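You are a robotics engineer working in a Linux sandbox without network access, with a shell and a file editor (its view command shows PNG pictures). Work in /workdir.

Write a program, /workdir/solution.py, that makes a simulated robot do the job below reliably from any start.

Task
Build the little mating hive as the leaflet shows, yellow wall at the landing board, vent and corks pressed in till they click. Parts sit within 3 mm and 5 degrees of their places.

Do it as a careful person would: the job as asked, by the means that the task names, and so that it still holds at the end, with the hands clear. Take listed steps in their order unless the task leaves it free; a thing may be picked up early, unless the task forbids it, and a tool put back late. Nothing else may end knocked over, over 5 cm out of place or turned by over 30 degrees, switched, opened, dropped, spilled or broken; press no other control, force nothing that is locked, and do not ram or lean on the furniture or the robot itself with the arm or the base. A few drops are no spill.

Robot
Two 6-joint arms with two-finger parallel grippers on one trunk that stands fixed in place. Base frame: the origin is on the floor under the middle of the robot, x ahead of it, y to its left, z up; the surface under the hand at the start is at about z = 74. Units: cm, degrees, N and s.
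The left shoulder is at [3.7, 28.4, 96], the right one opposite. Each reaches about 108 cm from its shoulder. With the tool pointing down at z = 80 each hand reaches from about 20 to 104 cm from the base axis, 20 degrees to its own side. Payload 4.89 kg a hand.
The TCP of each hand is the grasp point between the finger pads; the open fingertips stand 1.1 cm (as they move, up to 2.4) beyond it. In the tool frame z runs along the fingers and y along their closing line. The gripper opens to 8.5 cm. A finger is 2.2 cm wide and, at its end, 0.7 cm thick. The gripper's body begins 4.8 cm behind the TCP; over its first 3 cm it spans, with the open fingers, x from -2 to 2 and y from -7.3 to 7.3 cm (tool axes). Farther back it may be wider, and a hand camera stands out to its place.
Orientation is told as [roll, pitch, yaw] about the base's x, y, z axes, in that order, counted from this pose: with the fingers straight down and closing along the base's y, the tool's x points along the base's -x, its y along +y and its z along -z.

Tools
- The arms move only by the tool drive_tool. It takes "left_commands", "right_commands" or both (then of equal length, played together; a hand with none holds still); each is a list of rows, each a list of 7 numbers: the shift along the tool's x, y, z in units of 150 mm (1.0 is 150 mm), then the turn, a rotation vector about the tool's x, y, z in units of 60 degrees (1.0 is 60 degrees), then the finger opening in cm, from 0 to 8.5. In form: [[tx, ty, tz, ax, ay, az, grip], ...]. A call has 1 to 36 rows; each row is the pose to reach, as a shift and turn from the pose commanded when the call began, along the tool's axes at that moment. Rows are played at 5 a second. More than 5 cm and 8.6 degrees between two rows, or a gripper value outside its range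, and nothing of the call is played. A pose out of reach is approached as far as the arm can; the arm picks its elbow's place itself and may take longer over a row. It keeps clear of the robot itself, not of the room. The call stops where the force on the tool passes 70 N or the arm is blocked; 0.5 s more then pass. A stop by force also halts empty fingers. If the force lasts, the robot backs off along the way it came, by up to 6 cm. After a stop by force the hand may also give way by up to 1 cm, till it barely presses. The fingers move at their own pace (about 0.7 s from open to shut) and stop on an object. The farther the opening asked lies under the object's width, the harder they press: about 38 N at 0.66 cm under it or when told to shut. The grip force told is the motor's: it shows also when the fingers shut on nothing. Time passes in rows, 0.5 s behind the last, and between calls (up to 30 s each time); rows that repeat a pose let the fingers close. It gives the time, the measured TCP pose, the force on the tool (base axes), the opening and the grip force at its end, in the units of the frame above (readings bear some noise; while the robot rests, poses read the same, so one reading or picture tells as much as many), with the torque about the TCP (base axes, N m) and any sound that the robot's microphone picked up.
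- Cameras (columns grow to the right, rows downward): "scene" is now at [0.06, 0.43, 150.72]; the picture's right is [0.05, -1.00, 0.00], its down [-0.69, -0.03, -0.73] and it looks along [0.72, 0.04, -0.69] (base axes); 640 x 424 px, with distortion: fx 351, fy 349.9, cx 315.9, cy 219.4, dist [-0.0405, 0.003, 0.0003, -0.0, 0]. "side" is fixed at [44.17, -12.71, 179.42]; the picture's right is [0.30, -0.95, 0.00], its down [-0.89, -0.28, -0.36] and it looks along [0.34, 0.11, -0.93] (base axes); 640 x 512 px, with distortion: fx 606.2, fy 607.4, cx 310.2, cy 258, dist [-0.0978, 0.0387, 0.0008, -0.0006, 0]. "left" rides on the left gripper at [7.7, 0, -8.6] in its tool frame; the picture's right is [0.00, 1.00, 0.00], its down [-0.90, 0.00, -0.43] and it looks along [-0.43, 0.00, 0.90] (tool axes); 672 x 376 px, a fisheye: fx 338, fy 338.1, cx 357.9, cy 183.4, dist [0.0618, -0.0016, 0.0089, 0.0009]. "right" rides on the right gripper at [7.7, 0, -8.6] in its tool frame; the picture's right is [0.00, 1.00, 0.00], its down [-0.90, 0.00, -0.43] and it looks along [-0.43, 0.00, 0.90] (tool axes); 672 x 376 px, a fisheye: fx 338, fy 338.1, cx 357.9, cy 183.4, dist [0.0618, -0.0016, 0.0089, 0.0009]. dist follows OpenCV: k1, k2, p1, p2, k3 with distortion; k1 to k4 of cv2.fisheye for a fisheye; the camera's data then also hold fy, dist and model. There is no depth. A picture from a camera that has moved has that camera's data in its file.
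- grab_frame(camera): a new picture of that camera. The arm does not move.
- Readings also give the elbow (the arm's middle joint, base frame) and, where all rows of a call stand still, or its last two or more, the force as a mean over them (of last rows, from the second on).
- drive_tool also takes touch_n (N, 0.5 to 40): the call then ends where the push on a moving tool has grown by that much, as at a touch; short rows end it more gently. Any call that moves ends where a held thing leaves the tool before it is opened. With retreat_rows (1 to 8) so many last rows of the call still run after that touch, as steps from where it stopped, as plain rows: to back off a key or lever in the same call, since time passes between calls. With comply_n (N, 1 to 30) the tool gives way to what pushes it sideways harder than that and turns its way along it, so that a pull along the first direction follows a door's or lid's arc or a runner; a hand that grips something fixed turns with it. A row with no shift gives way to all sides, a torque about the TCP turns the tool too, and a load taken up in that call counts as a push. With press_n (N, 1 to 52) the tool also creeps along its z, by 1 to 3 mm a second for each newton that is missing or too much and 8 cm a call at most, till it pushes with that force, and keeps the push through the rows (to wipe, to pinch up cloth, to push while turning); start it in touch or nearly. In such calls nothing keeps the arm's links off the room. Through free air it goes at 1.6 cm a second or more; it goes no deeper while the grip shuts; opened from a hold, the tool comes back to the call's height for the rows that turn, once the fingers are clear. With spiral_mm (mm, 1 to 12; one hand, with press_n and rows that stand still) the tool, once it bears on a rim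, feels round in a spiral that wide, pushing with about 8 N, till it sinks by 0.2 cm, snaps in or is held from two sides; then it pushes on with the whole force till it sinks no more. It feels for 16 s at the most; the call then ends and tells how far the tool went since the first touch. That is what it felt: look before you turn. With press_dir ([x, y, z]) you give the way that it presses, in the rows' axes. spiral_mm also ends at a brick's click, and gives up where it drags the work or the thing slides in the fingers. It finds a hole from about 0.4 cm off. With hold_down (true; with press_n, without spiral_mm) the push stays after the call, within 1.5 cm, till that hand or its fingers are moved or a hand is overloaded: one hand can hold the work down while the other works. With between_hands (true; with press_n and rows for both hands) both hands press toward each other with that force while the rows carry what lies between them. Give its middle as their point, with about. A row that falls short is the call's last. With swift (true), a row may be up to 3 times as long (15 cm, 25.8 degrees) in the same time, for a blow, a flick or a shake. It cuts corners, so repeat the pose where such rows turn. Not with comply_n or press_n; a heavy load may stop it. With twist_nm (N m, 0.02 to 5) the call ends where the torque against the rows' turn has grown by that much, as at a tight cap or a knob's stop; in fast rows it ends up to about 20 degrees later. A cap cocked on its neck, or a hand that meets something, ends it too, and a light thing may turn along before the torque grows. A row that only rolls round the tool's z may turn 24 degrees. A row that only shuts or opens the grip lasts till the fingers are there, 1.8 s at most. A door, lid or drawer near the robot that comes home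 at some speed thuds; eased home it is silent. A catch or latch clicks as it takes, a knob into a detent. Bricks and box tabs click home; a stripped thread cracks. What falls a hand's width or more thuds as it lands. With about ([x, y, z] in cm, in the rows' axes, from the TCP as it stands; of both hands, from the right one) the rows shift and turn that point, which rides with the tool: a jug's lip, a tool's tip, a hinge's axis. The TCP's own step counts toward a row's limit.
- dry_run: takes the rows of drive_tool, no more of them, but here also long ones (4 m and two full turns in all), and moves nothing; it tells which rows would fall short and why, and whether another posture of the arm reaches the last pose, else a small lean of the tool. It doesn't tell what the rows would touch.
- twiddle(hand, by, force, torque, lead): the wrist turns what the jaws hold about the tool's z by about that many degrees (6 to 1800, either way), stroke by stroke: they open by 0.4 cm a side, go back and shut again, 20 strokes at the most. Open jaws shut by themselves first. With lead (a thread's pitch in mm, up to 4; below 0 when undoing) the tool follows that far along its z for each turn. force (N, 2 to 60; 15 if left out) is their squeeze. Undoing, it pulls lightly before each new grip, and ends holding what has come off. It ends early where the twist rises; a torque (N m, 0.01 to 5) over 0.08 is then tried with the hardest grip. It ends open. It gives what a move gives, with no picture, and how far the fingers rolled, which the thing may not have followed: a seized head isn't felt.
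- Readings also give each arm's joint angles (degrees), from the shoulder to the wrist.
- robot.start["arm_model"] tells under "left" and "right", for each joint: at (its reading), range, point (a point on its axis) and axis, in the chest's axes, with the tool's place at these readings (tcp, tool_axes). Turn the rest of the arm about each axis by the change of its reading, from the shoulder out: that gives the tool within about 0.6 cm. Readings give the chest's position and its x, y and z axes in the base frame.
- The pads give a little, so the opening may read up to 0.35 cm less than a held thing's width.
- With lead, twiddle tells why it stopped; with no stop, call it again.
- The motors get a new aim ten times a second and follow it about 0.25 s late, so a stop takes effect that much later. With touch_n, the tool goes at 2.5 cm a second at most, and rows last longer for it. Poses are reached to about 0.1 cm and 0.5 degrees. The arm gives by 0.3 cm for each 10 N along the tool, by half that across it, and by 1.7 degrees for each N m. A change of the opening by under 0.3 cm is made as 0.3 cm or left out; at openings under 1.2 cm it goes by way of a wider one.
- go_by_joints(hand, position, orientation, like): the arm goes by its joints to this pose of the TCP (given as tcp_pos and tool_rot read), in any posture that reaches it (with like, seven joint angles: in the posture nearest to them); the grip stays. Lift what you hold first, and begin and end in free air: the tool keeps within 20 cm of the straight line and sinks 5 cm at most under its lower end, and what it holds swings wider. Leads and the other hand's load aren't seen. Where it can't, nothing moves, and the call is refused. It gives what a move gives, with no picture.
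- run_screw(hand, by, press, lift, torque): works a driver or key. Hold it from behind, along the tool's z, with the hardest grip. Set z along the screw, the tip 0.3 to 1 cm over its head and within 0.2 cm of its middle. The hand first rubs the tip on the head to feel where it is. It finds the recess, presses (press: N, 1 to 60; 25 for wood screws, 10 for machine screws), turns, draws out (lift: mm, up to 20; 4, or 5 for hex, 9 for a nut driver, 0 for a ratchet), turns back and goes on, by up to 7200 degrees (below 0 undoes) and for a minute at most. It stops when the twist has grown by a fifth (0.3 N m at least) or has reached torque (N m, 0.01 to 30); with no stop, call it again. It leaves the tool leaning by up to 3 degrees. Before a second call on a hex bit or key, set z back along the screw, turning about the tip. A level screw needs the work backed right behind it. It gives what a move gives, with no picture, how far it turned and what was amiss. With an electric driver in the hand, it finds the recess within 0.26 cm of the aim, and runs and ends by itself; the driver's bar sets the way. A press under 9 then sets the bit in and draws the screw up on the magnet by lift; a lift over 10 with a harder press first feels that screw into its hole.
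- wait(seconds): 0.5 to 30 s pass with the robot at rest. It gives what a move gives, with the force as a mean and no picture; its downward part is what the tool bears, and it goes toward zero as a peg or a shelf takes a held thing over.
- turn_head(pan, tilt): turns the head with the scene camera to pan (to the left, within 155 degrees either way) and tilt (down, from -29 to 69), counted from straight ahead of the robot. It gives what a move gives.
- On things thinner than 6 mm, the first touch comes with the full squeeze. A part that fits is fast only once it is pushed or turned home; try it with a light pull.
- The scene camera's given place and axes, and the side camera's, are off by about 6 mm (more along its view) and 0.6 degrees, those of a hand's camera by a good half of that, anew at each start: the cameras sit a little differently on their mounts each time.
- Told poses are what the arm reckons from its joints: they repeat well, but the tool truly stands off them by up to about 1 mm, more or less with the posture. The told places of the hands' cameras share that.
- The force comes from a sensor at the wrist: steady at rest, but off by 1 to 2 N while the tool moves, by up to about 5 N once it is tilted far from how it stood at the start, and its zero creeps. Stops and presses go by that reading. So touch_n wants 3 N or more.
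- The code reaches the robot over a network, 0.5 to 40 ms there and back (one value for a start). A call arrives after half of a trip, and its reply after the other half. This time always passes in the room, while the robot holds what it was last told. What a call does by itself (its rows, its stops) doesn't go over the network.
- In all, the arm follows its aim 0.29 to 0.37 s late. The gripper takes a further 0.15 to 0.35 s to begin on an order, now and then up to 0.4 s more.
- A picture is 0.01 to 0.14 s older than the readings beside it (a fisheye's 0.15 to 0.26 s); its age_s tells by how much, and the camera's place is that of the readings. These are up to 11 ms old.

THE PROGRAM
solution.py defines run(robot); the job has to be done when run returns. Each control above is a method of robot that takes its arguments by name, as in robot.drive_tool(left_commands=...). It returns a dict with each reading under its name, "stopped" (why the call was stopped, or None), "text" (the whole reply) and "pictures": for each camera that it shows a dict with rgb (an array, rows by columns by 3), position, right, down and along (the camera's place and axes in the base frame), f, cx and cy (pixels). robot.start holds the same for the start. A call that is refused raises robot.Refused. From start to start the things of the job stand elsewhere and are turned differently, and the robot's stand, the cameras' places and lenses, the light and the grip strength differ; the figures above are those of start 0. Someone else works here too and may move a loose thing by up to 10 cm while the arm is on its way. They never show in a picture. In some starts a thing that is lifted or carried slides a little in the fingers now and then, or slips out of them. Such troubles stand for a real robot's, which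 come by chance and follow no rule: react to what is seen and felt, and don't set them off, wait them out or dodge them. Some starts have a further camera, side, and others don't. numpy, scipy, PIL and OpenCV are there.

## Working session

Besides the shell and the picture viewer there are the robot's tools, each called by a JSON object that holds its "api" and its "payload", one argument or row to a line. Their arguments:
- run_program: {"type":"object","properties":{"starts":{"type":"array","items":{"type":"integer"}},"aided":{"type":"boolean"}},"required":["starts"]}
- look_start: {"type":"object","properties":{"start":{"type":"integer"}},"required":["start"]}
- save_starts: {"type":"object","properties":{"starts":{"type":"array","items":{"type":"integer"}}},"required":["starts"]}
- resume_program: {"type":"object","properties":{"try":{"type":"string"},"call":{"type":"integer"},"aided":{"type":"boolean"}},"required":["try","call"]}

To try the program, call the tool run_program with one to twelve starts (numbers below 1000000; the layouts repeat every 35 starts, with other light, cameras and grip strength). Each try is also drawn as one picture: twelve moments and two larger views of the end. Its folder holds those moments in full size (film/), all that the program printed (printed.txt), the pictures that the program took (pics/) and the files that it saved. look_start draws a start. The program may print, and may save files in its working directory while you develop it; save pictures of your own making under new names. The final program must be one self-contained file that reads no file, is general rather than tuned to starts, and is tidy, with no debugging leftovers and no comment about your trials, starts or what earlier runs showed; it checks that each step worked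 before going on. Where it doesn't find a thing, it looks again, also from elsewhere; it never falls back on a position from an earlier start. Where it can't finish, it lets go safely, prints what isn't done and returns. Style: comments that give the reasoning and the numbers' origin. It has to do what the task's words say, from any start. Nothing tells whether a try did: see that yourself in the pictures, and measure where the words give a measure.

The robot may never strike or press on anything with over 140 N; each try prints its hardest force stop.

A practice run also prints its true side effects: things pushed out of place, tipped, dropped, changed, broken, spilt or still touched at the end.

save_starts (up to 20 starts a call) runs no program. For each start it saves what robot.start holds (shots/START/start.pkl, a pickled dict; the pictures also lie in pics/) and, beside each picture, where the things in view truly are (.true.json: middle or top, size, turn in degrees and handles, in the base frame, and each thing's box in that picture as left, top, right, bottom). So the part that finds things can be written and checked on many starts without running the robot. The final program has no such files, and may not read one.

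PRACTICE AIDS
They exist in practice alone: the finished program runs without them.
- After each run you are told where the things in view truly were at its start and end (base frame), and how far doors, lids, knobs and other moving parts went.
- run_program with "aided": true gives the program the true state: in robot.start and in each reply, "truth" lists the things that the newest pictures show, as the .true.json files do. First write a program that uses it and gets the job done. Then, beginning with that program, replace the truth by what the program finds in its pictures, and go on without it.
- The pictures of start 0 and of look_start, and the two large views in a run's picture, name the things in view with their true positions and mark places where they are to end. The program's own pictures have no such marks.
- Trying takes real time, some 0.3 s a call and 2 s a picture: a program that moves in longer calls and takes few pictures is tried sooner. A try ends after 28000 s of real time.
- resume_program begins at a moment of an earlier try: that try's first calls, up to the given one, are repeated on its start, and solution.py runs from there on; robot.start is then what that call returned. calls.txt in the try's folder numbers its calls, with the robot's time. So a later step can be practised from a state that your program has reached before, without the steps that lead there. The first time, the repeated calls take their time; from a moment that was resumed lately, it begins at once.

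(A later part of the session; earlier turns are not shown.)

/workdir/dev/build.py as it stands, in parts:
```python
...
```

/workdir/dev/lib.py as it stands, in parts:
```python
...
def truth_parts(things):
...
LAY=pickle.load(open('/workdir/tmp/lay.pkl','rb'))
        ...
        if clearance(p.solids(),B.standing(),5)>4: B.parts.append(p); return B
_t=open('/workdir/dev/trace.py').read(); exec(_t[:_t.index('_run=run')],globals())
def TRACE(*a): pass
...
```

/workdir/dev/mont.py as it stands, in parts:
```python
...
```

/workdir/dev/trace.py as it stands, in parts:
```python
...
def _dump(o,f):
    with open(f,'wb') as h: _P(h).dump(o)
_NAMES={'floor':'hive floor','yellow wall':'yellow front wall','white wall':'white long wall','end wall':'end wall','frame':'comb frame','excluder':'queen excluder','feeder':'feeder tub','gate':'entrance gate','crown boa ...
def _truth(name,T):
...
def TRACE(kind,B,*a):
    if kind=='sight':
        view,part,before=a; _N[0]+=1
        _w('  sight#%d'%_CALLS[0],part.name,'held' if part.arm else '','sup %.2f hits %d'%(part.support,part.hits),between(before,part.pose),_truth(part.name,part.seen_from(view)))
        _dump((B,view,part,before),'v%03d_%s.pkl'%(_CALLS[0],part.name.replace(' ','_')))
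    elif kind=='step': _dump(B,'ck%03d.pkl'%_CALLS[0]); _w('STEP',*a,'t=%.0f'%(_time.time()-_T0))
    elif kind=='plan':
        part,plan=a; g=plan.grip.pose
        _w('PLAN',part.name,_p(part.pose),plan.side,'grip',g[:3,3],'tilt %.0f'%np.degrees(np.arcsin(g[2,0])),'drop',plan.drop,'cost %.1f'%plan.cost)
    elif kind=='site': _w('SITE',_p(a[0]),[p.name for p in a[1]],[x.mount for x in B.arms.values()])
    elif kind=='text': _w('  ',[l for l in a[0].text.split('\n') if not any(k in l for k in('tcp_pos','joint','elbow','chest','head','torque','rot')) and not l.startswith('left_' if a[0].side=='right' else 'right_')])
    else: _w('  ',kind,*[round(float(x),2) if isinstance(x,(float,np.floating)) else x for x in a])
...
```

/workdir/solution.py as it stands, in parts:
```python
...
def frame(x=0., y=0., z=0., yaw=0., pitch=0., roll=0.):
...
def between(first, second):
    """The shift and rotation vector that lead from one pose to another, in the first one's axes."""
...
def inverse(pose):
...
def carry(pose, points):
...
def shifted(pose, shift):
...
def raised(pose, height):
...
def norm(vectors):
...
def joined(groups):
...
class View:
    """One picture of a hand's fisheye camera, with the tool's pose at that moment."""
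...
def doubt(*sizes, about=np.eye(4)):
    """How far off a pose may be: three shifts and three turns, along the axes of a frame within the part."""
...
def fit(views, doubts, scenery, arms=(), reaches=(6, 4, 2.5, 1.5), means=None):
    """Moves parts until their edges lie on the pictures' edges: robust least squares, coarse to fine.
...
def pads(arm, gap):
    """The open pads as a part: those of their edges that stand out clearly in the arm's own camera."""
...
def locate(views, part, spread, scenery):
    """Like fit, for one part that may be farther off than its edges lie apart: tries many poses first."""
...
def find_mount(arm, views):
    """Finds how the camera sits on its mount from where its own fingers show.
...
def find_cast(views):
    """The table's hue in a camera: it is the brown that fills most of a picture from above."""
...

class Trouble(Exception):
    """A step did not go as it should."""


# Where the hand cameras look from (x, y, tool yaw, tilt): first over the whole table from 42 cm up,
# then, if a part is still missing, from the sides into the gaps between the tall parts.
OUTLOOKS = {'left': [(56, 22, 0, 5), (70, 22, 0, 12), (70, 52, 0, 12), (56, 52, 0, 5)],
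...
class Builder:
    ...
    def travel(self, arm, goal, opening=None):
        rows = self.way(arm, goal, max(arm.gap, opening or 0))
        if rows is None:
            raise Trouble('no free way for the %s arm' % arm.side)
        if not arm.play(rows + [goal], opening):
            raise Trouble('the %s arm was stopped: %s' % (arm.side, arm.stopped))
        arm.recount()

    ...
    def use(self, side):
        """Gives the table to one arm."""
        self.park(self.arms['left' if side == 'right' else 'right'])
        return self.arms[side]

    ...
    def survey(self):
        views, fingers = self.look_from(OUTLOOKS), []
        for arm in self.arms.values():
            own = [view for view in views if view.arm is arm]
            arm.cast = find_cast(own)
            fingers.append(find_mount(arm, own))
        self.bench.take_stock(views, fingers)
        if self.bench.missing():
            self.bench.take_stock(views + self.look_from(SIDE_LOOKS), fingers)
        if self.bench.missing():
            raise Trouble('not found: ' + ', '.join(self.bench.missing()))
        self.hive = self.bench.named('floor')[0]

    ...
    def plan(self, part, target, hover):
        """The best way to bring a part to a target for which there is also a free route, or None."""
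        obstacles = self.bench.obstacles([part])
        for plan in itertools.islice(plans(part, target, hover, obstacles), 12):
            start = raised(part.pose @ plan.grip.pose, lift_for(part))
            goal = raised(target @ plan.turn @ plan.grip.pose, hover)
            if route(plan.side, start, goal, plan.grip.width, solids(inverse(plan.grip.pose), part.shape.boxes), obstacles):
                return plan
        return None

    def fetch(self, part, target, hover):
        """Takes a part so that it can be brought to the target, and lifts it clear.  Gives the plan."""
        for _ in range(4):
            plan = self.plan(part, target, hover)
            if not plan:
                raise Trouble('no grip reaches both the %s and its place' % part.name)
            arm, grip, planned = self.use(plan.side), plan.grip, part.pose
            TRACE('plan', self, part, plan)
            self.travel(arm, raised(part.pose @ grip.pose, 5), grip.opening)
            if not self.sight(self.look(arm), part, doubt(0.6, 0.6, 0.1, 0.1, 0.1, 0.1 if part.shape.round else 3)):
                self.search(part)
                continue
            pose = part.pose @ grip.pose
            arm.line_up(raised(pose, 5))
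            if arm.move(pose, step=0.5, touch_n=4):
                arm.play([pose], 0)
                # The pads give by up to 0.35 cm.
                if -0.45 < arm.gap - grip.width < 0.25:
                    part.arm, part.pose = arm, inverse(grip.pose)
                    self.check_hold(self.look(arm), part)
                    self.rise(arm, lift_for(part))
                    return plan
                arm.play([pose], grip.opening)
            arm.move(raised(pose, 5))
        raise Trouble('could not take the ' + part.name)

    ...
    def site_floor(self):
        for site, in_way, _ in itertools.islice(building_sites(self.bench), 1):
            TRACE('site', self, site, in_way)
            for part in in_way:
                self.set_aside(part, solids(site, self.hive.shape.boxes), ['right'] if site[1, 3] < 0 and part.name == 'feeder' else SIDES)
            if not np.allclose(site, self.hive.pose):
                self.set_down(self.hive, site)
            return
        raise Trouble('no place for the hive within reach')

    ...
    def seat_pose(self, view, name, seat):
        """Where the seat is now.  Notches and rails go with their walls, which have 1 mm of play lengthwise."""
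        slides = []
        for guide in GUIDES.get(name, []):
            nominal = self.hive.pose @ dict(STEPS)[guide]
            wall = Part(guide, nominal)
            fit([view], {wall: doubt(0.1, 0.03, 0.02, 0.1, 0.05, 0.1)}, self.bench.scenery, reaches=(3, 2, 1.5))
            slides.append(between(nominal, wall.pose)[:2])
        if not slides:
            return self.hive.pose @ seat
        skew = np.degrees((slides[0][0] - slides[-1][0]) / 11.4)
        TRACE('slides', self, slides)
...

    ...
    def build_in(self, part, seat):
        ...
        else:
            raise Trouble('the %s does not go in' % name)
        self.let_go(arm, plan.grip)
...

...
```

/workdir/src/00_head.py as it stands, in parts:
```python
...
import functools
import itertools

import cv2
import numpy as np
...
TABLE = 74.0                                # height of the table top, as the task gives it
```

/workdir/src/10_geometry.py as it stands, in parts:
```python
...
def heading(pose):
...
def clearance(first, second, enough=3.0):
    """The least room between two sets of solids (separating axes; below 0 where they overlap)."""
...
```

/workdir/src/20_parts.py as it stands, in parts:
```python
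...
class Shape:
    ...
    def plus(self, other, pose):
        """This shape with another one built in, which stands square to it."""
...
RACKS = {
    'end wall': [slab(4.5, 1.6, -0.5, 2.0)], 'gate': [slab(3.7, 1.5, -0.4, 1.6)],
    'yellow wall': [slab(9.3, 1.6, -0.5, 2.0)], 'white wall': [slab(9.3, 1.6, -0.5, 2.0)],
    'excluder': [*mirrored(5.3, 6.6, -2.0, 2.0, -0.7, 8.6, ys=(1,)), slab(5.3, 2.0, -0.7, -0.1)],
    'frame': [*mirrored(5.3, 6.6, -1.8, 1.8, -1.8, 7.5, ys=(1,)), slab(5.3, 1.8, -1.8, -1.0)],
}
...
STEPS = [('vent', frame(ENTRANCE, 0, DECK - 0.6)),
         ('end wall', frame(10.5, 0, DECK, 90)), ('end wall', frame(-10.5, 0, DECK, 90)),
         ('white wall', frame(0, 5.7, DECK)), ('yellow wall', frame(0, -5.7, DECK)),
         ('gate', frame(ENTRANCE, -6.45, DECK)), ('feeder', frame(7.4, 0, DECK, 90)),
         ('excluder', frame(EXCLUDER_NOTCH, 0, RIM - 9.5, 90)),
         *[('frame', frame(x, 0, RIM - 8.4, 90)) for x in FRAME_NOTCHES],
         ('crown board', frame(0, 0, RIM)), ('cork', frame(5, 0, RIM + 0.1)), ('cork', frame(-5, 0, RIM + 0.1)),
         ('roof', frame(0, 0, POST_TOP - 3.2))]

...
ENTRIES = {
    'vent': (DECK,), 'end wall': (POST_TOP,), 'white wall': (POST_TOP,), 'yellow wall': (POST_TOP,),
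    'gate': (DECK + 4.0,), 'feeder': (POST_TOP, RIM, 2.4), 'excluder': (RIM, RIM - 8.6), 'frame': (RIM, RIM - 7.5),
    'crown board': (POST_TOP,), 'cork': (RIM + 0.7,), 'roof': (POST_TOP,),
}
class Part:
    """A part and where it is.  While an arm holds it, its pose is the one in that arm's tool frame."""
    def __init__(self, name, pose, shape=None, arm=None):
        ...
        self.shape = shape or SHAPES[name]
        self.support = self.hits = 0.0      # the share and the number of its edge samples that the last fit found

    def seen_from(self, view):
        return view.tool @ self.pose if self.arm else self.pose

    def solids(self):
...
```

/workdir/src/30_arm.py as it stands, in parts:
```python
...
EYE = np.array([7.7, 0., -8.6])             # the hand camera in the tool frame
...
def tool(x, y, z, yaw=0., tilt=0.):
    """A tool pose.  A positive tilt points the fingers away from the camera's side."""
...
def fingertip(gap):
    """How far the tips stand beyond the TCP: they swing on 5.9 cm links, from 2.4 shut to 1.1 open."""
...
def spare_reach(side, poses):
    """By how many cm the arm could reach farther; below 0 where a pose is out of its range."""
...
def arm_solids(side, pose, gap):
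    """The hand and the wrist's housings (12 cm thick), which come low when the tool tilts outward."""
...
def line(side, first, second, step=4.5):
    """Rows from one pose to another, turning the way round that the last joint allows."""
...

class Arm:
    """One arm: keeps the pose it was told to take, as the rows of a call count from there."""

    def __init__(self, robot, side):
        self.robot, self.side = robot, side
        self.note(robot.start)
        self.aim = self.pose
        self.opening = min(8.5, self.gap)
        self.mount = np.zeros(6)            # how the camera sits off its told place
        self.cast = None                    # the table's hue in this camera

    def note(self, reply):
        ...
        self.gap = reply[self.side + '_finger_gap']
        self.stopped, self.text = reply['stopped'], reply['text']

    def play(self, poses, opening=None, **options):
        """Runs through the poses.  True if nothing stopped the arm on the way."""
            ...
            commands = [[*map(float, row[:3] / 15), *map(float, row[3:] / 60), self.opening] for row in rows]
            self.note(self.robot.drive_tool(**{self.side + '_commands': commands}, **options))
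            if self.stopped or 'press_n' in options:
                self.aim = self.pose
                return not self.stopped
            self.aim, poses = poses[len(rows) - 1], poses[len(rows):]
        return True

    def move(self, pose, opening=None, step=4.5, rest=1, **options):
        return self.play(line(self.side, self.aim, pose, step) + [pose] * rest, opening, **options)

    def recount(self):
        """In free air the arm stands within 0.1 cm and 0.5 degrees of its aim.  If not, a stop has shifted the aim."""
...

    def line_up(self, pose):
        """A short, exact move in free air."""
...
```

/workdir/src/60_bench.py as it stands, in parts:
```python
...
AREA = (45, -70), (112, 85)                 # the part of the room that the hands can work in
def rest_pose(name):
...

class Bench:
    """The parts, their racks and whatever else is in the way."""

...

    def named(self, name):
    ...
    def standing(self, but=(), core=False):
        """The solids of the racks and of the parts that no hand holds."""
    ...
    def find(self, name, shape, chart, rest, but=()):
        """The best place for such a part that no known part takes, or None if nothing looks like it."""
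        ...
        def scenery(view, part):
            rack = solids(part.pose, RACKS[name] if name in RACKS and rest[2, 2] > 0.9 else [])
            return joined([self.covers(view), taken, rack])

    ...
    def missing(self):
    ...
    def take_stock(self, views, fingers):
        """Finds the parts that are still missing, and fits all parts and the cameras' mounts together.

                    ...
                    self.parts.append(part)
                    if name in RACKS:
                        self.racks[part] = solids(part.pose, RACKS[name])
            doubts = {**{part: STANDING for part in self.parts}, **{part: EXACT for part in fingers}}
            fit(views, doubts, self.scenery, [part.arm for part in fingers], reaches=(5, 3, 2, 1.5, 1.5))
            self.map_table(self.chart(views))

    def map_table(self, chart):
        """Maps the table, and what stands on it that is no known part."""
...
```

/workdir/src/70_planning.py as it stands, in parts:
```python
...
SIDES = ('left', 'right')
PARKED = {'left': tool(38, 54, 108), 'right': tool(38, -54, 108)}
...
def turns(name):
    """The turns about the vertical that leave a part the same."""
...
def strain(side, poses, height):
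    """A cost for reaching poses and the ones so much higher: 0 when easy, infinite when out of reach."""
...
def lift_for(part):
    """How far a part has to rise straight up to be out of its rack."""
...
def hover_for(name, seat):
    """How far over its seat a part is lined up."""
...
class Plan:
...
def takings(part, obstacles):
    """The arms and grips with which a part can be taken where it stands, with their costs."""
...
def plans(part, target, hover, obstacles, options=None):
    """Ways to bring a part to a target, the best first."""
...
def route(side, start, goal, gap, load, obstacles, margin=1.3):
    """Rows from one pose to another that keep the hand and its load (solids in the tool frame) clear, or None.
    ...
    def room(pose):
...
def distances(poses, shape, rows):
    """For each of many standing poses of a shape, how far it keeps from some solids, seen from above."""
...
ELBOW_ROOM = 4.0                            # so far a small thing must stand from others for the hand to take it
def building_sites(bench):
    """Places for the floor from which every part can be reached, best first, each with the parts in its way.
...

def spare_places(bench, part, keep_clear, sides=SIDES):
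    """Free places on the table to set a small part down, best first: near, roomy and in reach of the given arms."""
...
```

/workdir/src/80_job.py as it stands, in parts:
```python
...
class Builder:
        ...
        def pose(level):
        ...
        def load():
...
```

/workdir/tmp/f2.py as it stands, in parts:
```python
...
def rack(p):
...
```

```bash
cd /workdir; grep -o "heard[^|]*" runs/012_start33/replies.txt runs/012_start3/replies.txt | sort | uniq -c; ./py dev/rep.py 012_start33 424 428; python3 - <<'E'
import pickle
d=pickle.load(open('/workdir/shots/3/start.pkl','rb')); print([k for k in d])
import json,glob
f=sorted(glob.glob('/workdir/shots/3/pics/*.true.json'))
S={}
for x in f:
    for t in json.load(open(x))['things']: S[t['name']]=t['size']
print(S)
E
./py - <<'E'
from lib import *
for s in range(35):
    P=truth_parts(LAY[s]); g=[p for p in P if p.name=='gate'][0].pose[:2,3]-[65.2,-9]
    print(s,g.round(0),*['%s(%.0f,%.0f,%.0f)'%(p.name[:2],*p.pose[:2,3],heading(p.pose)) for p in P if p.name in('floor','roof','crown board','feeder','vent','cork')])
E
```

```text
      1 runs/012_start3/replies.txt:heard: snap
      1 runs/012_start3/replies.txt:heard: thud 
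      3 runs/012_start33/replies.txt:heard: snap
424 {'right': 2} 822.8 [65.48, -30.35, 90.69] [0.2, -14.8, -1.0] F [-0.4, -0.8, -0.5]  T [0.12, -0.07, 0.01] 2.97 42.0 , tilt: [8.3, 34.5]
425 {'right': 18, 'touch_n': 3} 826.3 [65.47, -30.33, 88.59] [0.2, -14.8, -1.0] F [-0.5, -0.6, 1.1]  T [0.1, -0.08, 0.01] 2.97 42.0 stopped in row 15 (right hand): the force on the tool changed by as much as was asked; the commanded pose now lies on the row's line, as far along as 
426 {'right': 12, 'press_n': 50, 'press_dir': [0.25479064995 829.4 [65.49, -30.31, 88.45] [0.1, -15.6, -1.0] F [-10.8, -1.7, 50.1] [-9.14, -1.72, 40.41] T [0.07, 0.16, -0.01] 2.97 41.9 heard: snap
427 {'right': 1} 831.6 [65.51, -30.32, 88.46] [0.1, -15.3, -1.1] F [-0.7, -0.6, 0.3] [-0.76, -0.73, 0.03] T [0.1, -0.08, 0.0] 4.2 0.1 , tilt: [8.3, 34.5]
428 {'right': 5} 833.3 [65.52, -30.38, 91.07] [0.5, -14.7, -1.2] F [-0.3, -0.6, -0.3] [-0.53, -0.48, -0.41] T [0.09, -0.05, -0.01] 4.2 0.1 , tilt: [8.3, 34.5]
['stopped', 'text', 'time_s', 'left_tcp_pos', 'left_tool_rot', 'left_contact_force', 'left_wrist_torque', 'left_finger_gap', 'left_grasp_force', 'left_joint angles', 'left_elbow', 'right_tcp_pos', 'right_tool_rot', 'right_contact_force', 'right_wrist_torque', 'right_finger_gap', 'right_grasp_force', 'right_joint angles', 'right_elbow', 'chest position', 'chest axes', 'head pan, tilt', 'pictures', 'arm_model']
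{'hive floor': [23.2, 16.6, 13.8], 'yellow front wall': [19.7, 1.8, 9.6], 'white long wall': [19.7, 1.0, 9.6], 'end wall': [1.0, 10.1, 9.6], 'comb frame': [1.7, 12.4, 8.4], 'queen excluder': [0.6, 12.4, 9.5], 'feeder tub': [4.8, 8.8, 9.4], 'entrance gate': [5.4, 0.4, 5.6], 'crown board': [22.0, 12.4, 2.2], 'hive roof': [24.9, 15.3, 5.8], 'vent insert': [4.0, 4.0, 2.0], 'cork stopper': [3.0, 3.0, 2.0]}
0 [0. 0.] fl(89,4,-96) fe(65,-38,8) cr(81,26,-3) ro(80,43,-2) ve(63,18,139) co(62,30,-61)
1 [0. 0.] fl(86,6,-99) fe(75,-50,-179) cr(73,29,-1) ro(81,45,-3) ve(68,-31,-122) co(65,14,27)
2 [0. 0.] fl(82,5,-91) fe(65,7,48) cr(87,26,1) ro(84,44,3) ve(94,-5,114) co(66,20,-124)
3 [0. 0.] fl(88,4,-96) fe(86,-49,-126) cr(86,27,-2) ro(83,46,-175) ve(66,18,-12) co(62,35,-60)
4 [ 0. 10.] fl(84,16,-92) fe(66,12,114) cr(84,37,1) ro(84,53,-5) ve(70,-2,105) co(67,36,2)
5 [0. 0.] fl(85,4,-99) fe(88,-45,2) cr(84,27,0) ro(80,45,-1) ve(63,1,-56) co(62,19,63)
6 [ 0. 15.] fl(81,19,-92) fe(91,-33,-147) cr(83,41,-5) ro(81,59,6) ve(64,-11,-137) co(62,39,-126)
7 [ 0. 10.] fl(85,15,177) fe(64,-25,15) cr(84,39,1) ro(81,56,-1) ve(68,13,177) co(66,20,58)
8 [0. 0.] fl(82,6,176) fe(70,-46,-12) cr(84,25,2) ro(81,43,3) ve(103,-8,-156) co(63,6,-4)
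9 [ 5. 10.] fl(91,14,-89) fe(69,-16,-77) cr(88,35,0) ro(84,54,-5) ve(69,23,149) co(72,16,-23)
10 [5. 0.] fl(96,6,-89) fe(80,0,96) cr(85,26,1) ro(88,44,4) ve(69,34,68) co(69,8,-116)
11 [0. 0.] fl(89,5,-86) fe(65,-21,84) cr(86,27,-1) ro(83,44,1) ve(66,39,-144) co(65,22,101)
12 [0. 5.] fl(84,10,95) fe(65,-16,-39) cr(83,32,0) ro(71,48,5) ve(64,5,-139) co(72,1,86)
13 [ 0. 20.] fl(85,24,-94) fe(66,-1,128) cr(87,49,1) ro(74,65,-1) ve(64,49,76) co(64,30,-118)
14 [0. 0.] fl(84,7,-24) fe(64,-31,-57) cr(84,26,2) ro(80,43,2) ve(64,5,24) co(66,30,145)
15 [ 0. 10.] fl(84,16,-90) fe(66,-19,-26) cr(82,37,178) ro(81,53,1) ve(67,16,88) co(96,26,28)
16 [5. 5.] fl(91,10,-102) fe(70,-16,-36) cr(90,32,-1) ro(88,49,5) ve(70,9,102) co(75,29,-100)
17 [ 0. 10.] fl(86,16,-85) fe(69,-20,-105) cr(78,36,3) ro(78,55,-7) ve(70,24,-147) co(68,17,-108)
18 [ 0. 10.] fl(84,14,-91) fe(65,-14,-78) cr(78,36,-6) ro(78,54,-5) ve(67,19,-109) co(63,13,-116)
19 [ 0. 20.] fl(88,27,-86) fe(70,6,-88) cr(88,47,-3) ro(84,64,-1) ve(63,30,-109) co(63,38,-85)
20 [0. 5.] fl(80,11,-84) fe(66,-24,70) cr(84,32,0) ro(82,47,0) ve(62,27,-179) co(63,9,-126)
21 [0. 5.] fl(85,11,102) fe(65,-23,-46) cr(84,32,0) ro(83,48,0) ve(70,-7,103) co(63,36,91)
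22 [5. 5.] fl(90,8,-146) fe(70,-24,163) cr(91,33,9) ro(80,51,178) ve(70,11,-104) co(76,-9,163)
23 [ 0. 20.] fl(80,25,72) fe(63,-1,91) cr(86,47,-1) ro(74,64,-6) ve(65,29,-103) co(64,45,124)
24 [0. 0.] fl(82,7,-85) fe(65,-21,-99) cr(84,27,0) ro(82,44,3) ve(67,1,-63) co(66,20,137)
25 [ 0. 10.] fl(84,16,-87) fe(66,-18,-171) cr(80,36,0) ro(80,54,3) ve(67,12,-110) co(68,19,-70)
26 [0. 5.] fl(80,14,-6) fe(63,-24,56) cr(84,31,4) ro(80,50,173) ve(69,-10,-88) co(68,27,-165)
27 [ 0. 15.] fl(80,20,-103) fe(66,-20,63) cr(84,41,1) ro(79,59,-1) ve(63,22,-54) co(63,45,36)
28 [ 0. 10.] fl(82,14,-84) fe(68,-29,-75) cr(84,37,0) ro(81,54,0) ve(67,29,97) co(63,42,-169)
29 [0. 0.] fl(84,6,-90) fe(66,-24,166) cr(85,27,-5) ro(80,44,5) ve(66,0,106) co(98,16,-47)
30 [ 0. 15.] fl(87,19,-80) fe(65,17,45) cr(82,41,1) ro(78,59,-6) ve(66,31,129) co(60,40,-23)
31 [0. 5.] fl(88,10,-104) fe(67,-28,82) cr(83,32,0) ro(83,49,-5) ve(66,34,-56) co(62,14,114)
32 [ 0. 15.] fl(82,21,-93) fe(67,-23,-65) cr(83,41,0) ro(80,59,-2) ve(61,34,93) co(65,41,173)
33 [ 0. 10.] fl(88,13,-86) fe(86,-37,-146) cr(89,34,2) ro(81,54,-5) ve(66,42,-1) co(64,26,-85)
34 [0. 0.] fl(84,10,-4) fe(67,-20,127) cr(85,27,0) ro(82,43,-2) ve(77,-5,-88) co(66,29,-157)
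```

```bash
cd /workdir; cp -r src tmp/src_012; cat > src/80_job.py <<'E'


# ---------------------------------------------------------------- the job

# Where the hand cameras look from (x, y, tool yaw, tilt): first over the whole table from 42 cm up,
# then, if a part is still missing, from the sides into the gaps between the tall parts.
OUTLOOKS = {'left': [(56, 22, 0, 5), (70, 22, 0, 12), (70, 52, 0, 12), (56, 52, 0, 5)],
            'right': [(56, -8, 0, 5), (70, -8, 0, 12), (70, -38, 0, 12), (56, -38, 0, 5)]}
SIDE_LOOKS = {'left': [(80, 45, -70, 5), (78, 22, -50, 10), (78, 30, 50, 10)],
              'right': [(80, -42, 70, 5), (78, -20, 50, 10), (78, -30, -50, 10)]}
NEARBY = 0.6, 0.6, 0.03, 0.1, 0.1           # how far a standing thing may be off its last measure, but for its yaw
GUIDES = {'gate': ['yellow wall'], 'excluder': ['yellow wall', 'white wall'], 'frame': ['yellow wall', 'white wall']}
SNAP_FITS = 'vent', 'cork'
SNAP_FORCE = 50                             # push fits take up to 45 N
# The steps by which an end that bears is slid across its slot: as wide as the slots' play, to 3 mm either way.
PROBES = 0.1 * np.diff([0, 1, -1, -2, 0, 2, 3, 1, -1, -3, -1, 1, 0])


def level(pose, height):
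    return frame(*pose[:2, 3], height, heading(pose))


class Builder:
    def __init__(self, robot):
        self.robot = robot
        self.arms = {side: Arm(robot, side) for side in SIDES}
        self.bench = Bench()
        self.hive, self.built = None, 0
        self.astray = []                    # parts that are not where they were thought to be

    # ------------------------------------------------------------ moving about

    def held(self, arm):
        return next((part for part in self.bench.parts if part.arm is arm), None)

    def way(self, arm, goal, gap):
        others = [arm_solids(other.side, other.aim, other.gap) for other in self.arms.values() if other is not arm]
        load = self.held(arm).solids() if self.held(arm) else joined([])
        return route(arm.side, arm.aim, goal, gap, load, joined([self.bench.obstacles(), *others]))

    def travel(self, arm, goal, opening=None):
        rows = self.way(arm, goal, max(arm.gap, opening or 0))
        if rows is None:
            raise Trouble('no free way for the %s arm' % arm.side)
        arm.sweep(rows + [goal], opening)

    def park(self, arm):
        if norm(between(arm.aim, PARKED[arm.side])) > 1:
            self.travel(arm, PARKED[arm.side])

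    def use(self, side):
        """Gives the table to one arm."""
        self.park(self.arms['left' if side == 'right' else 'right'])
        return self.arms[side]

    # ------------------------------------------------------------ looking

    def look(self, arm):
        return View(arm, self.robot.grab_frame(camera=arm.side)['pictures'][arm.side])

    def look_from(self, outlooks):
        views = []
        for side, spots in outlooks.items():
            for x, y, yaw, tilt in spots:
                arm, pose = self.use(side), tool(x, y, TABLE + 42, yaw, tilt) @ frame(*-EYE)
                if spare_reach(side, pose) > 0 and self.way(arm, pose, 8.5):
                    self.travel(arm, pose, 8.5)
                    views.append(self.look(arm))
        return views

    def look_round(self, point):
        """Views of one place from several sides, by the arm that stands nearer to it."""
        side = 'left' if point[1] > 0 else 'right'
        # With a tilt of 5 degrees the camera looks at what lies 24 cm ahead of it.
        spots = [(*carry(frame(*point, yaw=yaw), [-ahead, 0, 0])[:2], yaw, 5)
                 for yaw, ahead in ((0, 30), (-45, 20), (45, 20), (0, 10))]
        return self.look_from({side: spots})

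    def survey(self):
        self.bench = Bench()
        views, fingers = self.look_from(OUTLOOKS), []
        for arm in self.arms.values():
            own = [view for view in views if view.arm is arm]
            if not own:
                raise Trouble('the %s arm cannot look over the table' % arm.side)
            arm.cast = find_cast(own)
            fingers.append(find_mount(arm, own))
        self.bench.take_stock(views, fingers)
        if self.bench.missing():
            self.bench.take_stock(views + self.look_from(SIDE_LOOKS), fingers)
        if self.bench.missing():
            raise Trouble('not found: ' + ', '.join(self.bench.missing()))
        self.hive = self.bench.named('floor')[0]

    def sight(self, views, part, spread=None):
        """Corrects a standing part's pose by pictures.  False if it doesn't show there; then the pose stays.

        A wide search finds some edges anywhere, so it has to find more of them than a fit on the spot.
        """
        before = part.pose
        part.pose = level(before, before[2, 3])
        locate(views, part, doubt(*NEARBY, 0.1 if part.shape.round else 3) if spread is None else spread, self.bench.scenery)
        TRACE('sight', self, views[0], part, before)
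        seen = part.support > (0.3 if norm(between(before, part.pose)[:2]) < 0.3 else 0.42)
        part.pose = level(part.pose, before[2, 3]) if seen else before
        return seen

    def confirm(self, view, part, spread=None):
        if not self.sight([view], part, spread):
            self.astray.append(part)
            raise Trouble('the %s is not where it should be' % part.name)

    def refind(self, part, views, area):
        """Looks for a part in the hive, in its rack and on the table.  True if it shows."""
        places = [self.hive.pose @ STEPS[self.built][1]] if self.built < len(STEPS) and STEPS[self.built][0] == part.name else []
        places += [part.home] if part.name in RACKS else []
        found = []
        for place in places:
            there = Part(part.name, place)
            fit(views, {there: doubt(0.2, 0.1, 0.03, 0.3, 0.3, 0.5)}, self.bench.scenery, reaches=(4, 2.5, 1.5))
            TRACE('tried', self, part.name, place[:3, 3], there.support, there.hits)
            there.pose = level(there.pose, place[2, 3])
            found += [there] if there.support > 0.4 else []
        chart = self.bench.chart(views, area)
        for rest in resting_poses(part.name):
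            there = self.bench.find(part.name, part.shape, chart, rest)
            TRACE('found', self, part.name, rest[2], there and (there.pose[:3, 3], there.support, there.hits))
            found += [there] if there else []
        if found:
            part.pose = max(found, key=lambda there: there.support * there.hits ** 0.5).pose
        return bool(found)

    def search(self, part):
        """Finds a part that was moved or has fallen: round its last place first, then all over the table."""
        if part in self.bench.parts:
            self.bench.parts.remove(part)
        point = part.pose[:2, 3]
        views = self.look_round(point)
        TRACE('views', self, views, part)
        reach = 13 + norm(part.shape.high[:2])
        if not (views and self.refind(part, views, (np.maximum(point - reach, AREA[0]), np.minimum(point + reach, AREA[1])))
                or self.refind(part, views + self.look_from(OUTLOOKS), AREA)):
            raise Trouble('cannot find the ' + part.name)
        self.bench.parts.append(part)
        self.astray.remove(part)

    def recheck(self):
        """After a trouble of unknown cause: looks whether everything still stands where it stood."""
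        views = self.look_from(OUTLOOKS)
        for part in list(self.bench.parts):
            if not self.sight(views, part):
                self.bench.parts.remove(part)
                self.refind(part, views, AREA)
                self.bench.parts.append(part)
        self.bench.map_table(self.bench.chart(views))

    # ------------------------------------------------------------ taking a part

    def plan(self, part, target, hover):
        """The best way to bring a part to a target for which there is also a free route, or None."""
        obstacles = self.bench.obstacles([part])
        for plan in itertools.islice(plans(part, target, hover, obstacles), 12):
            start = raised(part.pose @ plan.grip.pose, lift_for(part))
            goal = raised(target @ plan.turn @ plan.grip.pose, hover)
            if route(plan.side, start, goal, plan.grip.width, solids(inverse(plan.grip.pose), part.shape.boxes), obstacles):
                return plan
        return None

    def take(self, part, plan):
        """Takes a part as planned and lifts it clear."""
        arm, grip = self.use(plan.side), plan.grip
        TRACE('plan', self, part, plan)
        self.travel(arm, raised(part.pose @ grip.pose, 5), grip.opening)
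        for _ in range(2):
            self.confirm(self.look(arm), part)
            pose = part.pose @ grip.pose
            arm.line_up(raised(pose, 5))
            if arm.move(pose, step=0.5, touch_n=4):
                if arm.grasp(grip.width):
                    part.arm, part.grip, part.home, part.pose = arm, grip, part.pose, inverse(grip.pose)
                    arm.rise(lift_for(part))
                    return arm
                arm.release(grip.opening)
            arm.rise(pose[2, 3] + 5 - arm.aim[2, 3])
        self.astray.append(part)
        raise Trouble('could not take the ' + part.name)

    def check_hold(self, view, part):
        """Measures how the part lies between the pads.  It can slide and turn only in their plane.

        A wall is seen edge on, which tells little about its depth and less about its turn; so a slide
        downward, and then any slide, is believed only if it explains the picture clearly better.
        """
        pads_plane = inverse(part.pose)
        before = part.pose

        def scenery(seen_in, _):
            return self.bench.scenery(seen_in, part)

        slipped, turned = copy.copy(part), copy.copy(part)
        slipped.pose = raised(before, 0) @ frame(z=-0.9)
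        fit([view], {part: doubt(0.08, 0.03, 0.04, 0.15, 0.3, 0.15, about=pads_plane)}, scenery)
        locate([view], slipped, doubt(0.15, 0.03, 0.8, 0.15, 0.5, 0.15, about=pads_plane), scenery)
        locate([view], turned, doubt(0.7, 0.03, 1.2, 0.15, 7, 0.15, about=pads_plane), scenery)
        TRACE('sight', self, view, part, before)
        TRACE('slipped', self, slipped.support, between(before, slipped.pose), 'turned', turned.support, between(before, turned.pose))
        if slipped.support > 1.15 * part.support and between(before, slipped.pose)[2] < -0.15:
            part.pose, part.support = slipped.pose, slipped.support
        if turned.support > max(1.5 * part.support, 0.4):
            part.pose, part.support = turned.pose, turned.support

    # ------------------------------------------------------------ setting a part down

    def lower(self, arm, goal):
        """Goes straight down to the goal, slowly at the end.  Gives the height over it at which the hand was stopped."""
        rows, height = [], arm.aim[2, 3] - goal[2, 3]
        while height > -0.6:
            height -= 0.12 if height < 1.2 else 0.4
            rows.append(raised(goal, height))
        arm.play(rows, touch_n=3)
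        arm.aim = raised(goal, arm.aim[2, 3] - goal[2, 3])
        return arm.pose[2, 3] - goal[2, 3]

    def feel_in(self, arm, seat, entries, drop=0):
        """Lowers the held part into its seat, or to the drop's height over it.  True if it got there.

        The slots have no lead-in and half a millimetre of play, and a long part turns between the pads
        under 3 N at its end.  So at the entries it goes down in small steps and reads the force at rest.
        Where it bears, the torque tells on which end; that end is slid to and fro across its slot
        and drawn off the slot's far side, until the push is gone.
        """
        part = self.held(arm)
        half, inward = part.shape.high[0], -1 if part.name == 'roof' else 1
        levels, end = [*entries, 0], drop or -0.6
        height = (arm.aim @ part.pose)[2, 3] - seat[2, 3]
        along, across, tries, wary = 0.0, np.zeros(2), np.zeros(2, int), 0

        def pose(over):
            return seat @ frame(along, across.mean(), over, np.degrees((across[1] - across[0]) / (2 * half))) @ inverse(part.pose)

        def load():
            arm.move(pose(height), rest=5)
            return np.r_[arm.force @ seat[:3, :3], 100 * arm.torque @ seat[:3, :3]]

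        free = load()
        while height > end:
            clear_to = max([entry + 0.4 for entry in levels if entry - 0.5 < height] + [end])
            if height - clear_to > 0.2 and wary <= 0:
                # Once both ends are well in their slots, only friction can hold the part back.
                depth = min([entry - height for entry in levels if entry > height], default=-1)
                clear_to = max(clear_to, height - 2.2) if 0 < depth < 2.5 else clear_to
                if arm.move(pose(clear_to), step=0.4, touch_n=3 if depth < 2.5 else 10):
                    height = clear_to
                else:
                    height, wary = (arm.pose @ part.pose)[2, 3] - seat[2, 3], 4
                    TRACE('touched', self, height)
                continue
            height, wary = height - 0.15, wary - 1
            while (felt := load() - free)[2] > max(1.6, 14 / half):
                spot = (((arm.pose @ part.pose)[2, 3] - arm.pose[2, 3]) * felt[0] - felt[4]) / felt[2] / half
                TRACE('bears', self, height, felt, spot, along, across)
                if height < max(0.5, drop + 0.15):
                    return True
                ends = np.array([spot < 0.3, spot > -0.3])
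                if tries[ends].max() == len(PROBES):
                    return False
                across[ends] += PROBES[tries[ends].max()]
                tries[ends] = tries[ends].max() + 1
                if height > levels[0] - 2.5:
                    along = np.clip(along + inward * 0.05 * (int(ends[0]) - int(ends[1])), -0.45, 0.45)
                wary = 4
        return drop > 0

    def press_in(self, arm, goal):
        """Lowers a round part into its hole and presses it home.  True if it got into the hole."""
        arm.heard.clear()
        down = (goal[:3, :3].T @ [0, 0, -1]).tolist()
        # The plug is 0.6 cm long, and the catch takes 0.2 cm before its end.
        if self.lower(arm, goal) > 0.4:
            arm.play([arm.aim] * 3, press_n=12, press_dir=down, spiral_mm=5)
        TRACE('lowered', self, arm.pose[2, 3] - goal[2, 3])
        if arm.pose[2, 3] - goal[2, 3] > 0.45 and 'snap' not in arm.heard:
            return False
        arm.play([arm.aim] * 12, press_n=SNAP_FORCE, press_dir=down)
        TRACE('pressed', self, arm.pose[2, 3] - goal[2, 3], arm.force, arm.heard)
        return True

    def press_on(self, part):
        """Presses on top of a part with the shut fingers.  True if it clicks."""
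        _, side, grip = min(takings(part, self.bench.obstacles([part])), key=lambda option: option[0], default=(0, None, None))
        if not side:
            raise Trouble('cannot reach the %s to press it' % part.name)
        # A tilted hand presses with the lower edge of its fingertips.
        arm, pose = self.use(side), part.pose @ grip.pose
        pose[:3, 3] = carry(part.pose, [0, 0, part.shape.high[2]])
        pose = pose @ frame(x=np.sign(pose[2, 0].round(1)) * 1.0, z=-fingertip(0))
        self.travel(arm, raised(pose, 3), 0)
        arm.heard.clear()
        self.lower(arm, pose)
        arm.play([arm.aim] * 15, press_n=SNAP_FORCE + 2, press_dir=(pose[:3, :3].T @ [0, 0, -1]).tolist())
        arm.rise(5)
        return 'snap' in arm.heard

    def let_go(self, arm, place):
        part = self.held(arm)
        arm.release(part.grip.release)
        part.arm, part.pose = None, level(arm.pose @ part.pose, place[2, 3])
        arm.rise(5)

    def put(self, arm, place):
        """Sets the held part on the table, or into its rack."""
        part = self.held(arm)
        entry = RACKS[part.name][0][1][2] if part.name in RACKS and place[2, 3] > TABLE + 0.2 else 0
        self.travel(arm, raised(place, max(3, entry + 1.6)) @ inverse(part.pose))
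        self.check_hold(self.look(arm), part)
        goal = place @ inverse(part.pose)
        arm.line_up(raised(goal, max(3, entry + 1.6)))
        if not (self.feel_in(arm, place, [entry]) if entry else self.lower(arm, goal) < 0.8):
            arm.rise(3)
            raise Trouble('cannot set the %s down' % part.name)
        self.let_go(arm, place)
        self.confirm(self.look(arm), part)

    def shift(self, part, places):
        """Moves a part to the first of some free places on the table to which it can be brought."""
        for place in places:
            plan = self.plan(part, place, 3.0)
            if plan:
                return self.put(self.take(part, plan), place @ plan.turn)
        raise Trouble('no room to move the %s to' % part.name)

    # ------------------------------------------------------------ building

    def site_floor(self):
        """Step 1: sets the floor down where every part can be brought to it."""
        for site, in_way, _ in itertools.islice(building_sites(self.bench), 0, 200, 10):
            TRACE('site', self, site, in_way)
            plate = solids(site, self.hive.shape.boxes)
            if in_way or np.allclose(site, self.hive.pose) or self.plan(self.hive, site, 3.0):
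                for part in in_way:
                    self.shift(part, spare_places(self.bench, part, plate)[:60:4])
                return np.allclose(site, self.hive.pose) or self.shift(self.hive, [site])
        raise Trouble('no place for the hive within reach')

    def seat_pose(self, view, name, seat):
        """Where the seat is now.  Notches and rails go with their walls, which have 1 mm of play lengthwise."""
        slides = []
        for guide in GUIDES.get(name, []):
            nominal = self.hive.pose @ dict(STEPS)[guide]
            wall = Part(guide, nominal)
            fit([view], {wall: doubt(0.1, 0.03, 0.02, 0.1, 0.05, 0.1)}, self.bench.scenery, reaches=(3, 2, 1.5))
            slides.append(between(nominal, wall.pose)[:2])
        if not slides:
            return self.hive.pose @ seat
        skew = np.degrees((slides[0][0] - slides[-1][0]) / 11.4)
        return self.hive.pose @ shifted(seat, [*np.mean(slides, 0), 0]) @ frame(yaw=skew)

    def off_seat(self, part, seat):
        """How far a part is from a seat in the hive, as a share of the 3 mm and 5 degrees that are allowed."""
        errors = [between(self.hive.pose @ seat @ turn, part.pose) for turn in turns(part.name)]
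        return min(max(norm(error[:3]) / 0.3, norm(error[3:5 if part.shape.round else 6]) / 5) for error in errors)

    def bring(self, part, seat):
        """Takes a part for its seat; if no arm reaches both, one arm first sets it down for the other."""
        # The gate is lined up a little off the wall, which it would scrape on its way down.
        target = self.hive.pose @ frame(y=-0.7 if part.name == 'gate' else 0) @ seat
        hover = hover_for(part.name, seat)
        plan = self.plan(part, target, hover)
        if not plan:
            def onward(place):
                return any(plans(Part(part.name, place), target, hover, self.bench.obstacles([part])))

            self.shift(part, filter(onward, spare_places(self.bench, part)[:200:4]))
            plan = self.plan(part, target, hover)
        if not plan:
            raise Trouble('no grip reaches both the %s and its place' % part.name)
        return self.take(part, plan), plan, raised(target @ plan.turn, hover)

    def look_past_roof(self, arm, pose):
        """The held roof hides what is under it, so the hive is measured from beside it."""
        for side in (-1, 1):
            aside = raised(pose @ frame(y=side * 17), 6)
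            if (aside[:2, 3] - pose[:2, 3]) @ (arm.pose[:2, 3] - pose[:2, 3]) > 0 and self.way(arm, aside, arm.gap):
                self.travel(arm, aside)
                self.confirm(self.look(arm), self.hive)

    def insert(self, part, seat):
        arm, plan, over = self.bring(part, seat)
        hover, roof = hover_for(part.name, seat), part.name == 'roof'
        for _ in range(3):
            if roof:
                self.look_past_roof(arm, over @ inverse(part.pose))
            self.travel(arm, over @ inverse(part.pose))
            view = self.look(arm)
            self.check_hold(view, part)
            if not roof:
                self.confirm(view, self.hive)
            place = self.seat_pose(view, part.name, seat) @ plan.turn
            goal = place @ inverse(part.pose)
            arm.line_up(raised(goal, hover))
            if (self.press_in(arm, goal) if part.name in SNAP_FITS else
                    self.feel_in(arm, place, [entry - seat[2, 3] for entry in ENTRIES[part.name]], plan.drop)):
                break
            arm.rise(goal[2, 3] + hover - arm.aim[2, 3])
        else:
            raise Trouble('the %s does not go in' % part.name)
        part.clicked = 'snap' in arm.heard
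        self.let_go(arm, place)
        view = self.look(arm)
        self.confirm(view, self.hive)
        if part.name in SNAP_FITS and part.clicked:
            part.pose = self.hive.pose @ seat
        else:
            part.pose = self.hive.pose @ seat @ plan.turn
            self.confirm(view, part, doubt(0.4, 0.15, 0.03, 0.3, 0.3, 1))

    def build_in(self):
        """Does the leaflet's next step."""
        name, seat = STEPS[self.built]
        part = min(self.bench.named(name), key=lambda part: norm(between(self.hive.pose @ seat, part.pose)[:3]))
        if self.off_seat(part, seat) > 1:
            self.insert(part, seat)
        TRACE('off seat', self, self.off_seat(part, seat))
        if self.off_seat(part, seat) > 1:
            raise Trouble('the %s sits off its place' % name)
        if name in SNAP_FITS and not part.clicked and not self.press_on(part):
            raise Trouble('the %s does not click' % name)
        self.bench.parts.remove(part)
        self.hive.shape = self.hive.shape.plus(part.shape, seat)
        self.built += 1

    # ------------------------------------------------------------ after a trouble

    def empty_hands(self):
        """Puts back what a hand still holds: where it came from or, failing that, on the table."""
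        for arm in self.arms.values():
            part = self.held(arm)
            if part and arm.holding:
                place, part.home = part.home, None
                if place is None:
                    place = next((place for place in spare_places(self.bench, part, sides=[arm.side])[:60:4]
                                  if self.way(arm, raised(place, 3) @ inverse(part.pose), arm.gap)), None)
                if place is None:
                    raise Trouble('no room to set the %s down' % part.name)
                self.put(arm, place)
                part.home = place
            elif part:
                part.arm, part.pose = None, arm.pose @ part.pose
                self.bench.parts.remove(part)
                self.astray.append(part)

    def persist(self, step):
        """Does a step.  After a trouble it frees the hands, finds out how things stand and tries again."""
        for attempt in range(5):
            try:
                if attempt and self.hive:
                    self.empty_hands()
                    if not self.astray:
                        self.recheck()
                    for part in list(self.astray):
                        self.search(part)
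                return step()
            except Trouble as trouble:
                print(trouble)
                TRACE('TROUBLE', self, trouble)
        raise Trouble('gave up')

    def finish(self):
        self.empty_hands()
        for arm in self.arms.values():
            self.park(arm)

    def build(self):
        if not self.hive:
            self.persist(self.survey)
            self.persist(self.site_floor)
        while self.built < len(STEPS):
            TRACE('step', self, self.built, STEPS[self.built][0])
            self.persist(self.build_in)


def run(robot):
    builder = Builder(robot)
    try:
        builder.build()
    except Trouble:
        print('Not built in:', ', '.join(name for name, _ in STEPS[builder.built:]))
    for _ in range(3):
        try:
            return builder.finish()
        except Trouble as trouble:
            print(trouble)
E
python3 - <<'E'
p='/workdir/src/30_arm.py'; s=open(p).read()
s=s.replace('''class Arm:
''','''class Trouble(Exception):
    """A step did not go as it should."""


class Arm:
''')
s=s.replace('''        self.robot, self.side = robot, side
        self.note(robot.start)
''','''        self.robot, self.side = robot, side
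        self.holding = 0.0                  # the width of what the fingers hold
        self.heard = set()
        self.note(robot.start)
''')
s=s.replace('''        self.stopped, self.text = reply['stopped'], reply['text']
''','''        self.stopped = reply['stopped']
        self.heard.update(re.findall(r'\\w+', ' '.join(re.findall(r'heard: (.*)', reply['text']))))
''')
s=s.replace('''            self.note(self.robot.drive_tool(**{self.side + '_commands': commands}, **options))
            if self.stopped or 'press_n' in options:
                self.aim = self.pose
                return not self.stopped
            self.aim, poses = poses[len(rows) - 1], poses[len(rows):]
        return True
''','''            try:
                self.note(self.robot.drive_tool(**{self.side + '_commands': commands}, **options))
            except self.robot.Refused as refusal:
                raise Trouble('a move of the %s arm was refused: %s' % (self.side, refusal)) from refusal
            ended = self.stopped or 'press_n' in options
            self.aim, poses = (self.pose, []) if ended else (poses[len(rows) - 1], poses[len(rows):])
            if self.holding and (self.gap < self.holding - 0.35 or 'left the tool' in (self.stopped or '')):
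                self.holding = 0.0
                raise Trouble('the part slipped out of the %s hand' % self.side)
        return not self.stopped
''')
s=s.replace('''    def line_up(self, pose):''','''    def sweep(self, poses, opening=None):
        """A move through free air, which nothing should stop."""
        if not self.play(poses, opening) or norm(between(poses[-1], self.pose)[:3]) > 2.5:
            raise Trouble('the %s arm did not arrive: %s' % (self.side, self.stopped))
        self.recount()

    def rise(self, height):
        goal = raised(self.aim, height)
        self.sweep(line(self.side, self.aim, goal, 2.0) + [goal] * 2)

    def line_up(self, pose):''')
s+='''
    def grasp(self, width):
        """Shuts the fingers.  True if they stop at that width; the pads give by up to 0.35 cm."""
        self.play([self.aim], 0)
        self.holding = self.gap if -0.4 < self.gap - width < 0.25 else 0.0
        return self.holding > 0

    def release(self, opening):
        self.holding = 0.0
        self.play([self.aim], opening)
'''
open(p,'w').write(s)
p='/workdir/src/00_head.py'; s=open(p).read()
s=s.replace("import itertools\n","import itertools\nimport re\n"); open(p,'w').write(s)
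p='/workdir/src/20_parts.py'; s=open(p).read()
s=s.replace("POST_TOP - 3.2","POST_TOP - 3.0")
s=s.replace("""that the last fit found
""","""that the last fit found
        self.home = pose                    # where it stood before it was last taken
        self.grip, self.clicked = None, False
""")
open(p,'w').write(s)
p='/workdir/src/60_bench.py'; s=open(p).read()
s=s.replace('''class Bench:''','''def resting_poses(name):
    """The ways in which a part may come to rest on the bare table."""
    return [frame(z=TABLE)]


class Bench:''')
s=s.replace("RACKS[name] if name in RACKS and rest[2, 2] > 0.9 else []","RACKS[name] if rest[2, 2] > 0.9 and rest[2, 3] > TABLE else []")
s=s.replace("""                    if name in RACKS:
                        self.racks[part] = solids(part.pose, RACKS[name])
""","""                    if name in RACKS:
                        self.racks[part] = solids(part.pose, RACKS[name])
""")
s=s.replace("""            self.map_table(self.chart(views))

    def map_table""","""            for part in self.parts:
                part.pose = part.home = frame(*part.pose[:2, 3], yaw=heading(part.pose)) @ rest_pose(part.name)
            self.map_table(self.chart(views))

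    def map_table""")
open(p,'w').write(s)
p='/workdir/src/70_planning.py'; s=open(p).read()
a=s.index("def spare_places")
s=s[:a]+'''def spare_places(bench, part, keep_clear=joined([]), sides=SIDES):
    """Free places on the table to set a part down, best first: near, roomy and in reach of the given arms."""
    places = np.array([frame(x, y, TABLE, yaw) for yaw in ((0,) if part.shape.round else (0, 90, 180, -90))
                       for x in np.arange(55, 92, 1.5) for y in np.arange(-60, 70, 1.5)])
    corners = np.array([[x, y, 0, 1] for x, y in itertools.product(*zip(part.shape.low[:2], part.shape.high[:2]))])
    places = places[bench.room((places @ corners.T).transpose(0, 2, 1)).min(1) > 2]
    apart = distances(places, part.shape, joined([bench.standing([part]), bench.foreign, keep_clear]))
    cost = norm(places[:, :2, 3] - part.home[:2, 3]) / 30 + np.where(apart > ELBOW_ROOM - 1, np.maximum(0, 7 - apart), np.inf)
    strains = np.array([strain(side, places @ tool(0, 0, part.shape.high[2] + 2), 6) for side in sides])
    cost += strains.min(0) + 2 * np.minimum(strains.max(0), 1.5)
    return places[np.argsort(cost)[:np.isfinite(cost).sum()]]
'''
open(p,'w').write(s)
p='/workdir/dev/trace.py'; s=open(p).read()
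s=s.replace("""    elif kind=='step':""","""    elif kind=='views': _dump((B,*a),'views%03d.pkl'%_CALLS[0])
    elif kind=='step':""")
open(p,'w').write(s)
E
./py dev/build.py dev/trace.py; python3 -m pyflakes solution.py 2>&1 | head
```

```text
1707 lines
python3.13: No module named pyflakes
```

```bash
cd /workdir; cat > dev/ed.py <<'E'
def ed(name,*pairs):
    import glob
    p=glob.glob('/workdir/src/%s*.py'%name)[0] if name[0].isdigit() else '/workdir/'+name; s=open(p).read()
    for a,b in zip(pairs[::2],pairs[1::2]):
        if isinstance(a,tuple):
            i=s.index(a[0]); j=s.index(a[1],i) if a[1] else len(s); s=s[:i]+b+s[j:]
        else:
            assert s.count(a)==1,(s.count(a),a); s=s.replace(a,b)
    open(p,'w').write(s)
E
./py - <<'E'
from ed import ed
ed('80',
("    def look_past_roof","    def insert"),"",
"""            if roof:
                self.look_past_roof(arm, over @ inverse(part.pose))
""","",
"        hover, roof = hover_for(part.name, seat), part.name == 'roof'\n","        hover = hover_for(part.name, seat)\n",
"            if not roof:\n","            if part.name != 'roof':         # the roof hides the hive, so the last measure has to do\n",
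"NEARBY = 0.6, 0.6, 0.03,","NEARBY = 0.6, 0.6, 0.06,",
"slipped.pose = raised(before, 0) @ frame(z=-0.9)","slipped.pose = before @ frame(z=-0.9)",
"doubt(0.15, 0.03, 0.8, 0.15, 0.5, 0.15, about=pads_plane)","doubt(0.15, 0.03, 0.8, 0.15, 0.5, 0.15, about=level(pads_plane, pads_plane[2, 3]))",
"""        rows = self.way(arm, goal, max(arm.gap, opening or 0))
""","""        gap = max(arm.gap, opening or 0)
        for _ in range(4):                  # the fingers open only where they have room
            if gap > arm.gap + 0.3 and clearance(arm_solids(arm.side, arm.aim, gap), self.bench.obstacles()) < 0.5:
                arm.rise(2.5)
        rows = self.way(arm, goal, gap)
""",
"spare_reach(side, pose) > 0 and self.way(arm, pose, 8.5):","spare_reach(side, pose) > 0 and self.way(arm, pose, 8.5) is not None:",
"            if not self.sight(views, part):\n","            if part.name not in RACKS and not self.sight(views, part):\n",
"norm(error[:3]) / 0.3,","norm(error[:3]) / 0.35,",
("                place, part.home = part.home, None","            elif part:"),"""                try:
                    self.put(arm, part.home)
                except Trouble:
                    places = (place for place in spare_places(self.bench, part, sides=[arm.side])[:60:4]
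                              if self.way(arm, raised(place, 3) @ inverse(part.pose), arm.gap))
                    if not arm.holding or (place := next(places, None)) is None:
                        raise
                    self.put(arm, place)
""")
E
./py dev/build.py dev/trace.py; cat > dev/sum.py <<'E'
import sys,glob,re
for d in sorted(glob.glob('/workdir/runs/%s_*'%sys.argv[1]),key=lambda d:int(d.split('start')[-1].split('_')[0])):
    try: L=open(d+'/log.txt').read().split('\n')
    except FileNotFoundError: print(d,'no log'); continue
    print('==',d.split('/')[-1],[l for l in L if 'STEP' in l][-1:],L[-2])
    step=''; nb=0; last=''
    for l in L:
        if 'STEP' in l: 
            if nb>5: print('    many probes',step,nb)
            step=' '.join(l.split()[2:-1]); nb=0
        if 'PLAN' in l: last=l.split('PLAN')[1].split('(')[0]
        if 'bears' in l: nb+=1
        if any(k in l for k in('TROUBLE','Traceback','Error','thud','found','tried','NOTE')) or ('STOP' in l): print('  ',last,re.sub(r' +',' ',l)[:170])
        m=re.search(r'off seat ([\d.]+)',l)
        if m and float(m[1])>.7: print('  ',step,l.strip())
E
```

```text
1701 lines
```

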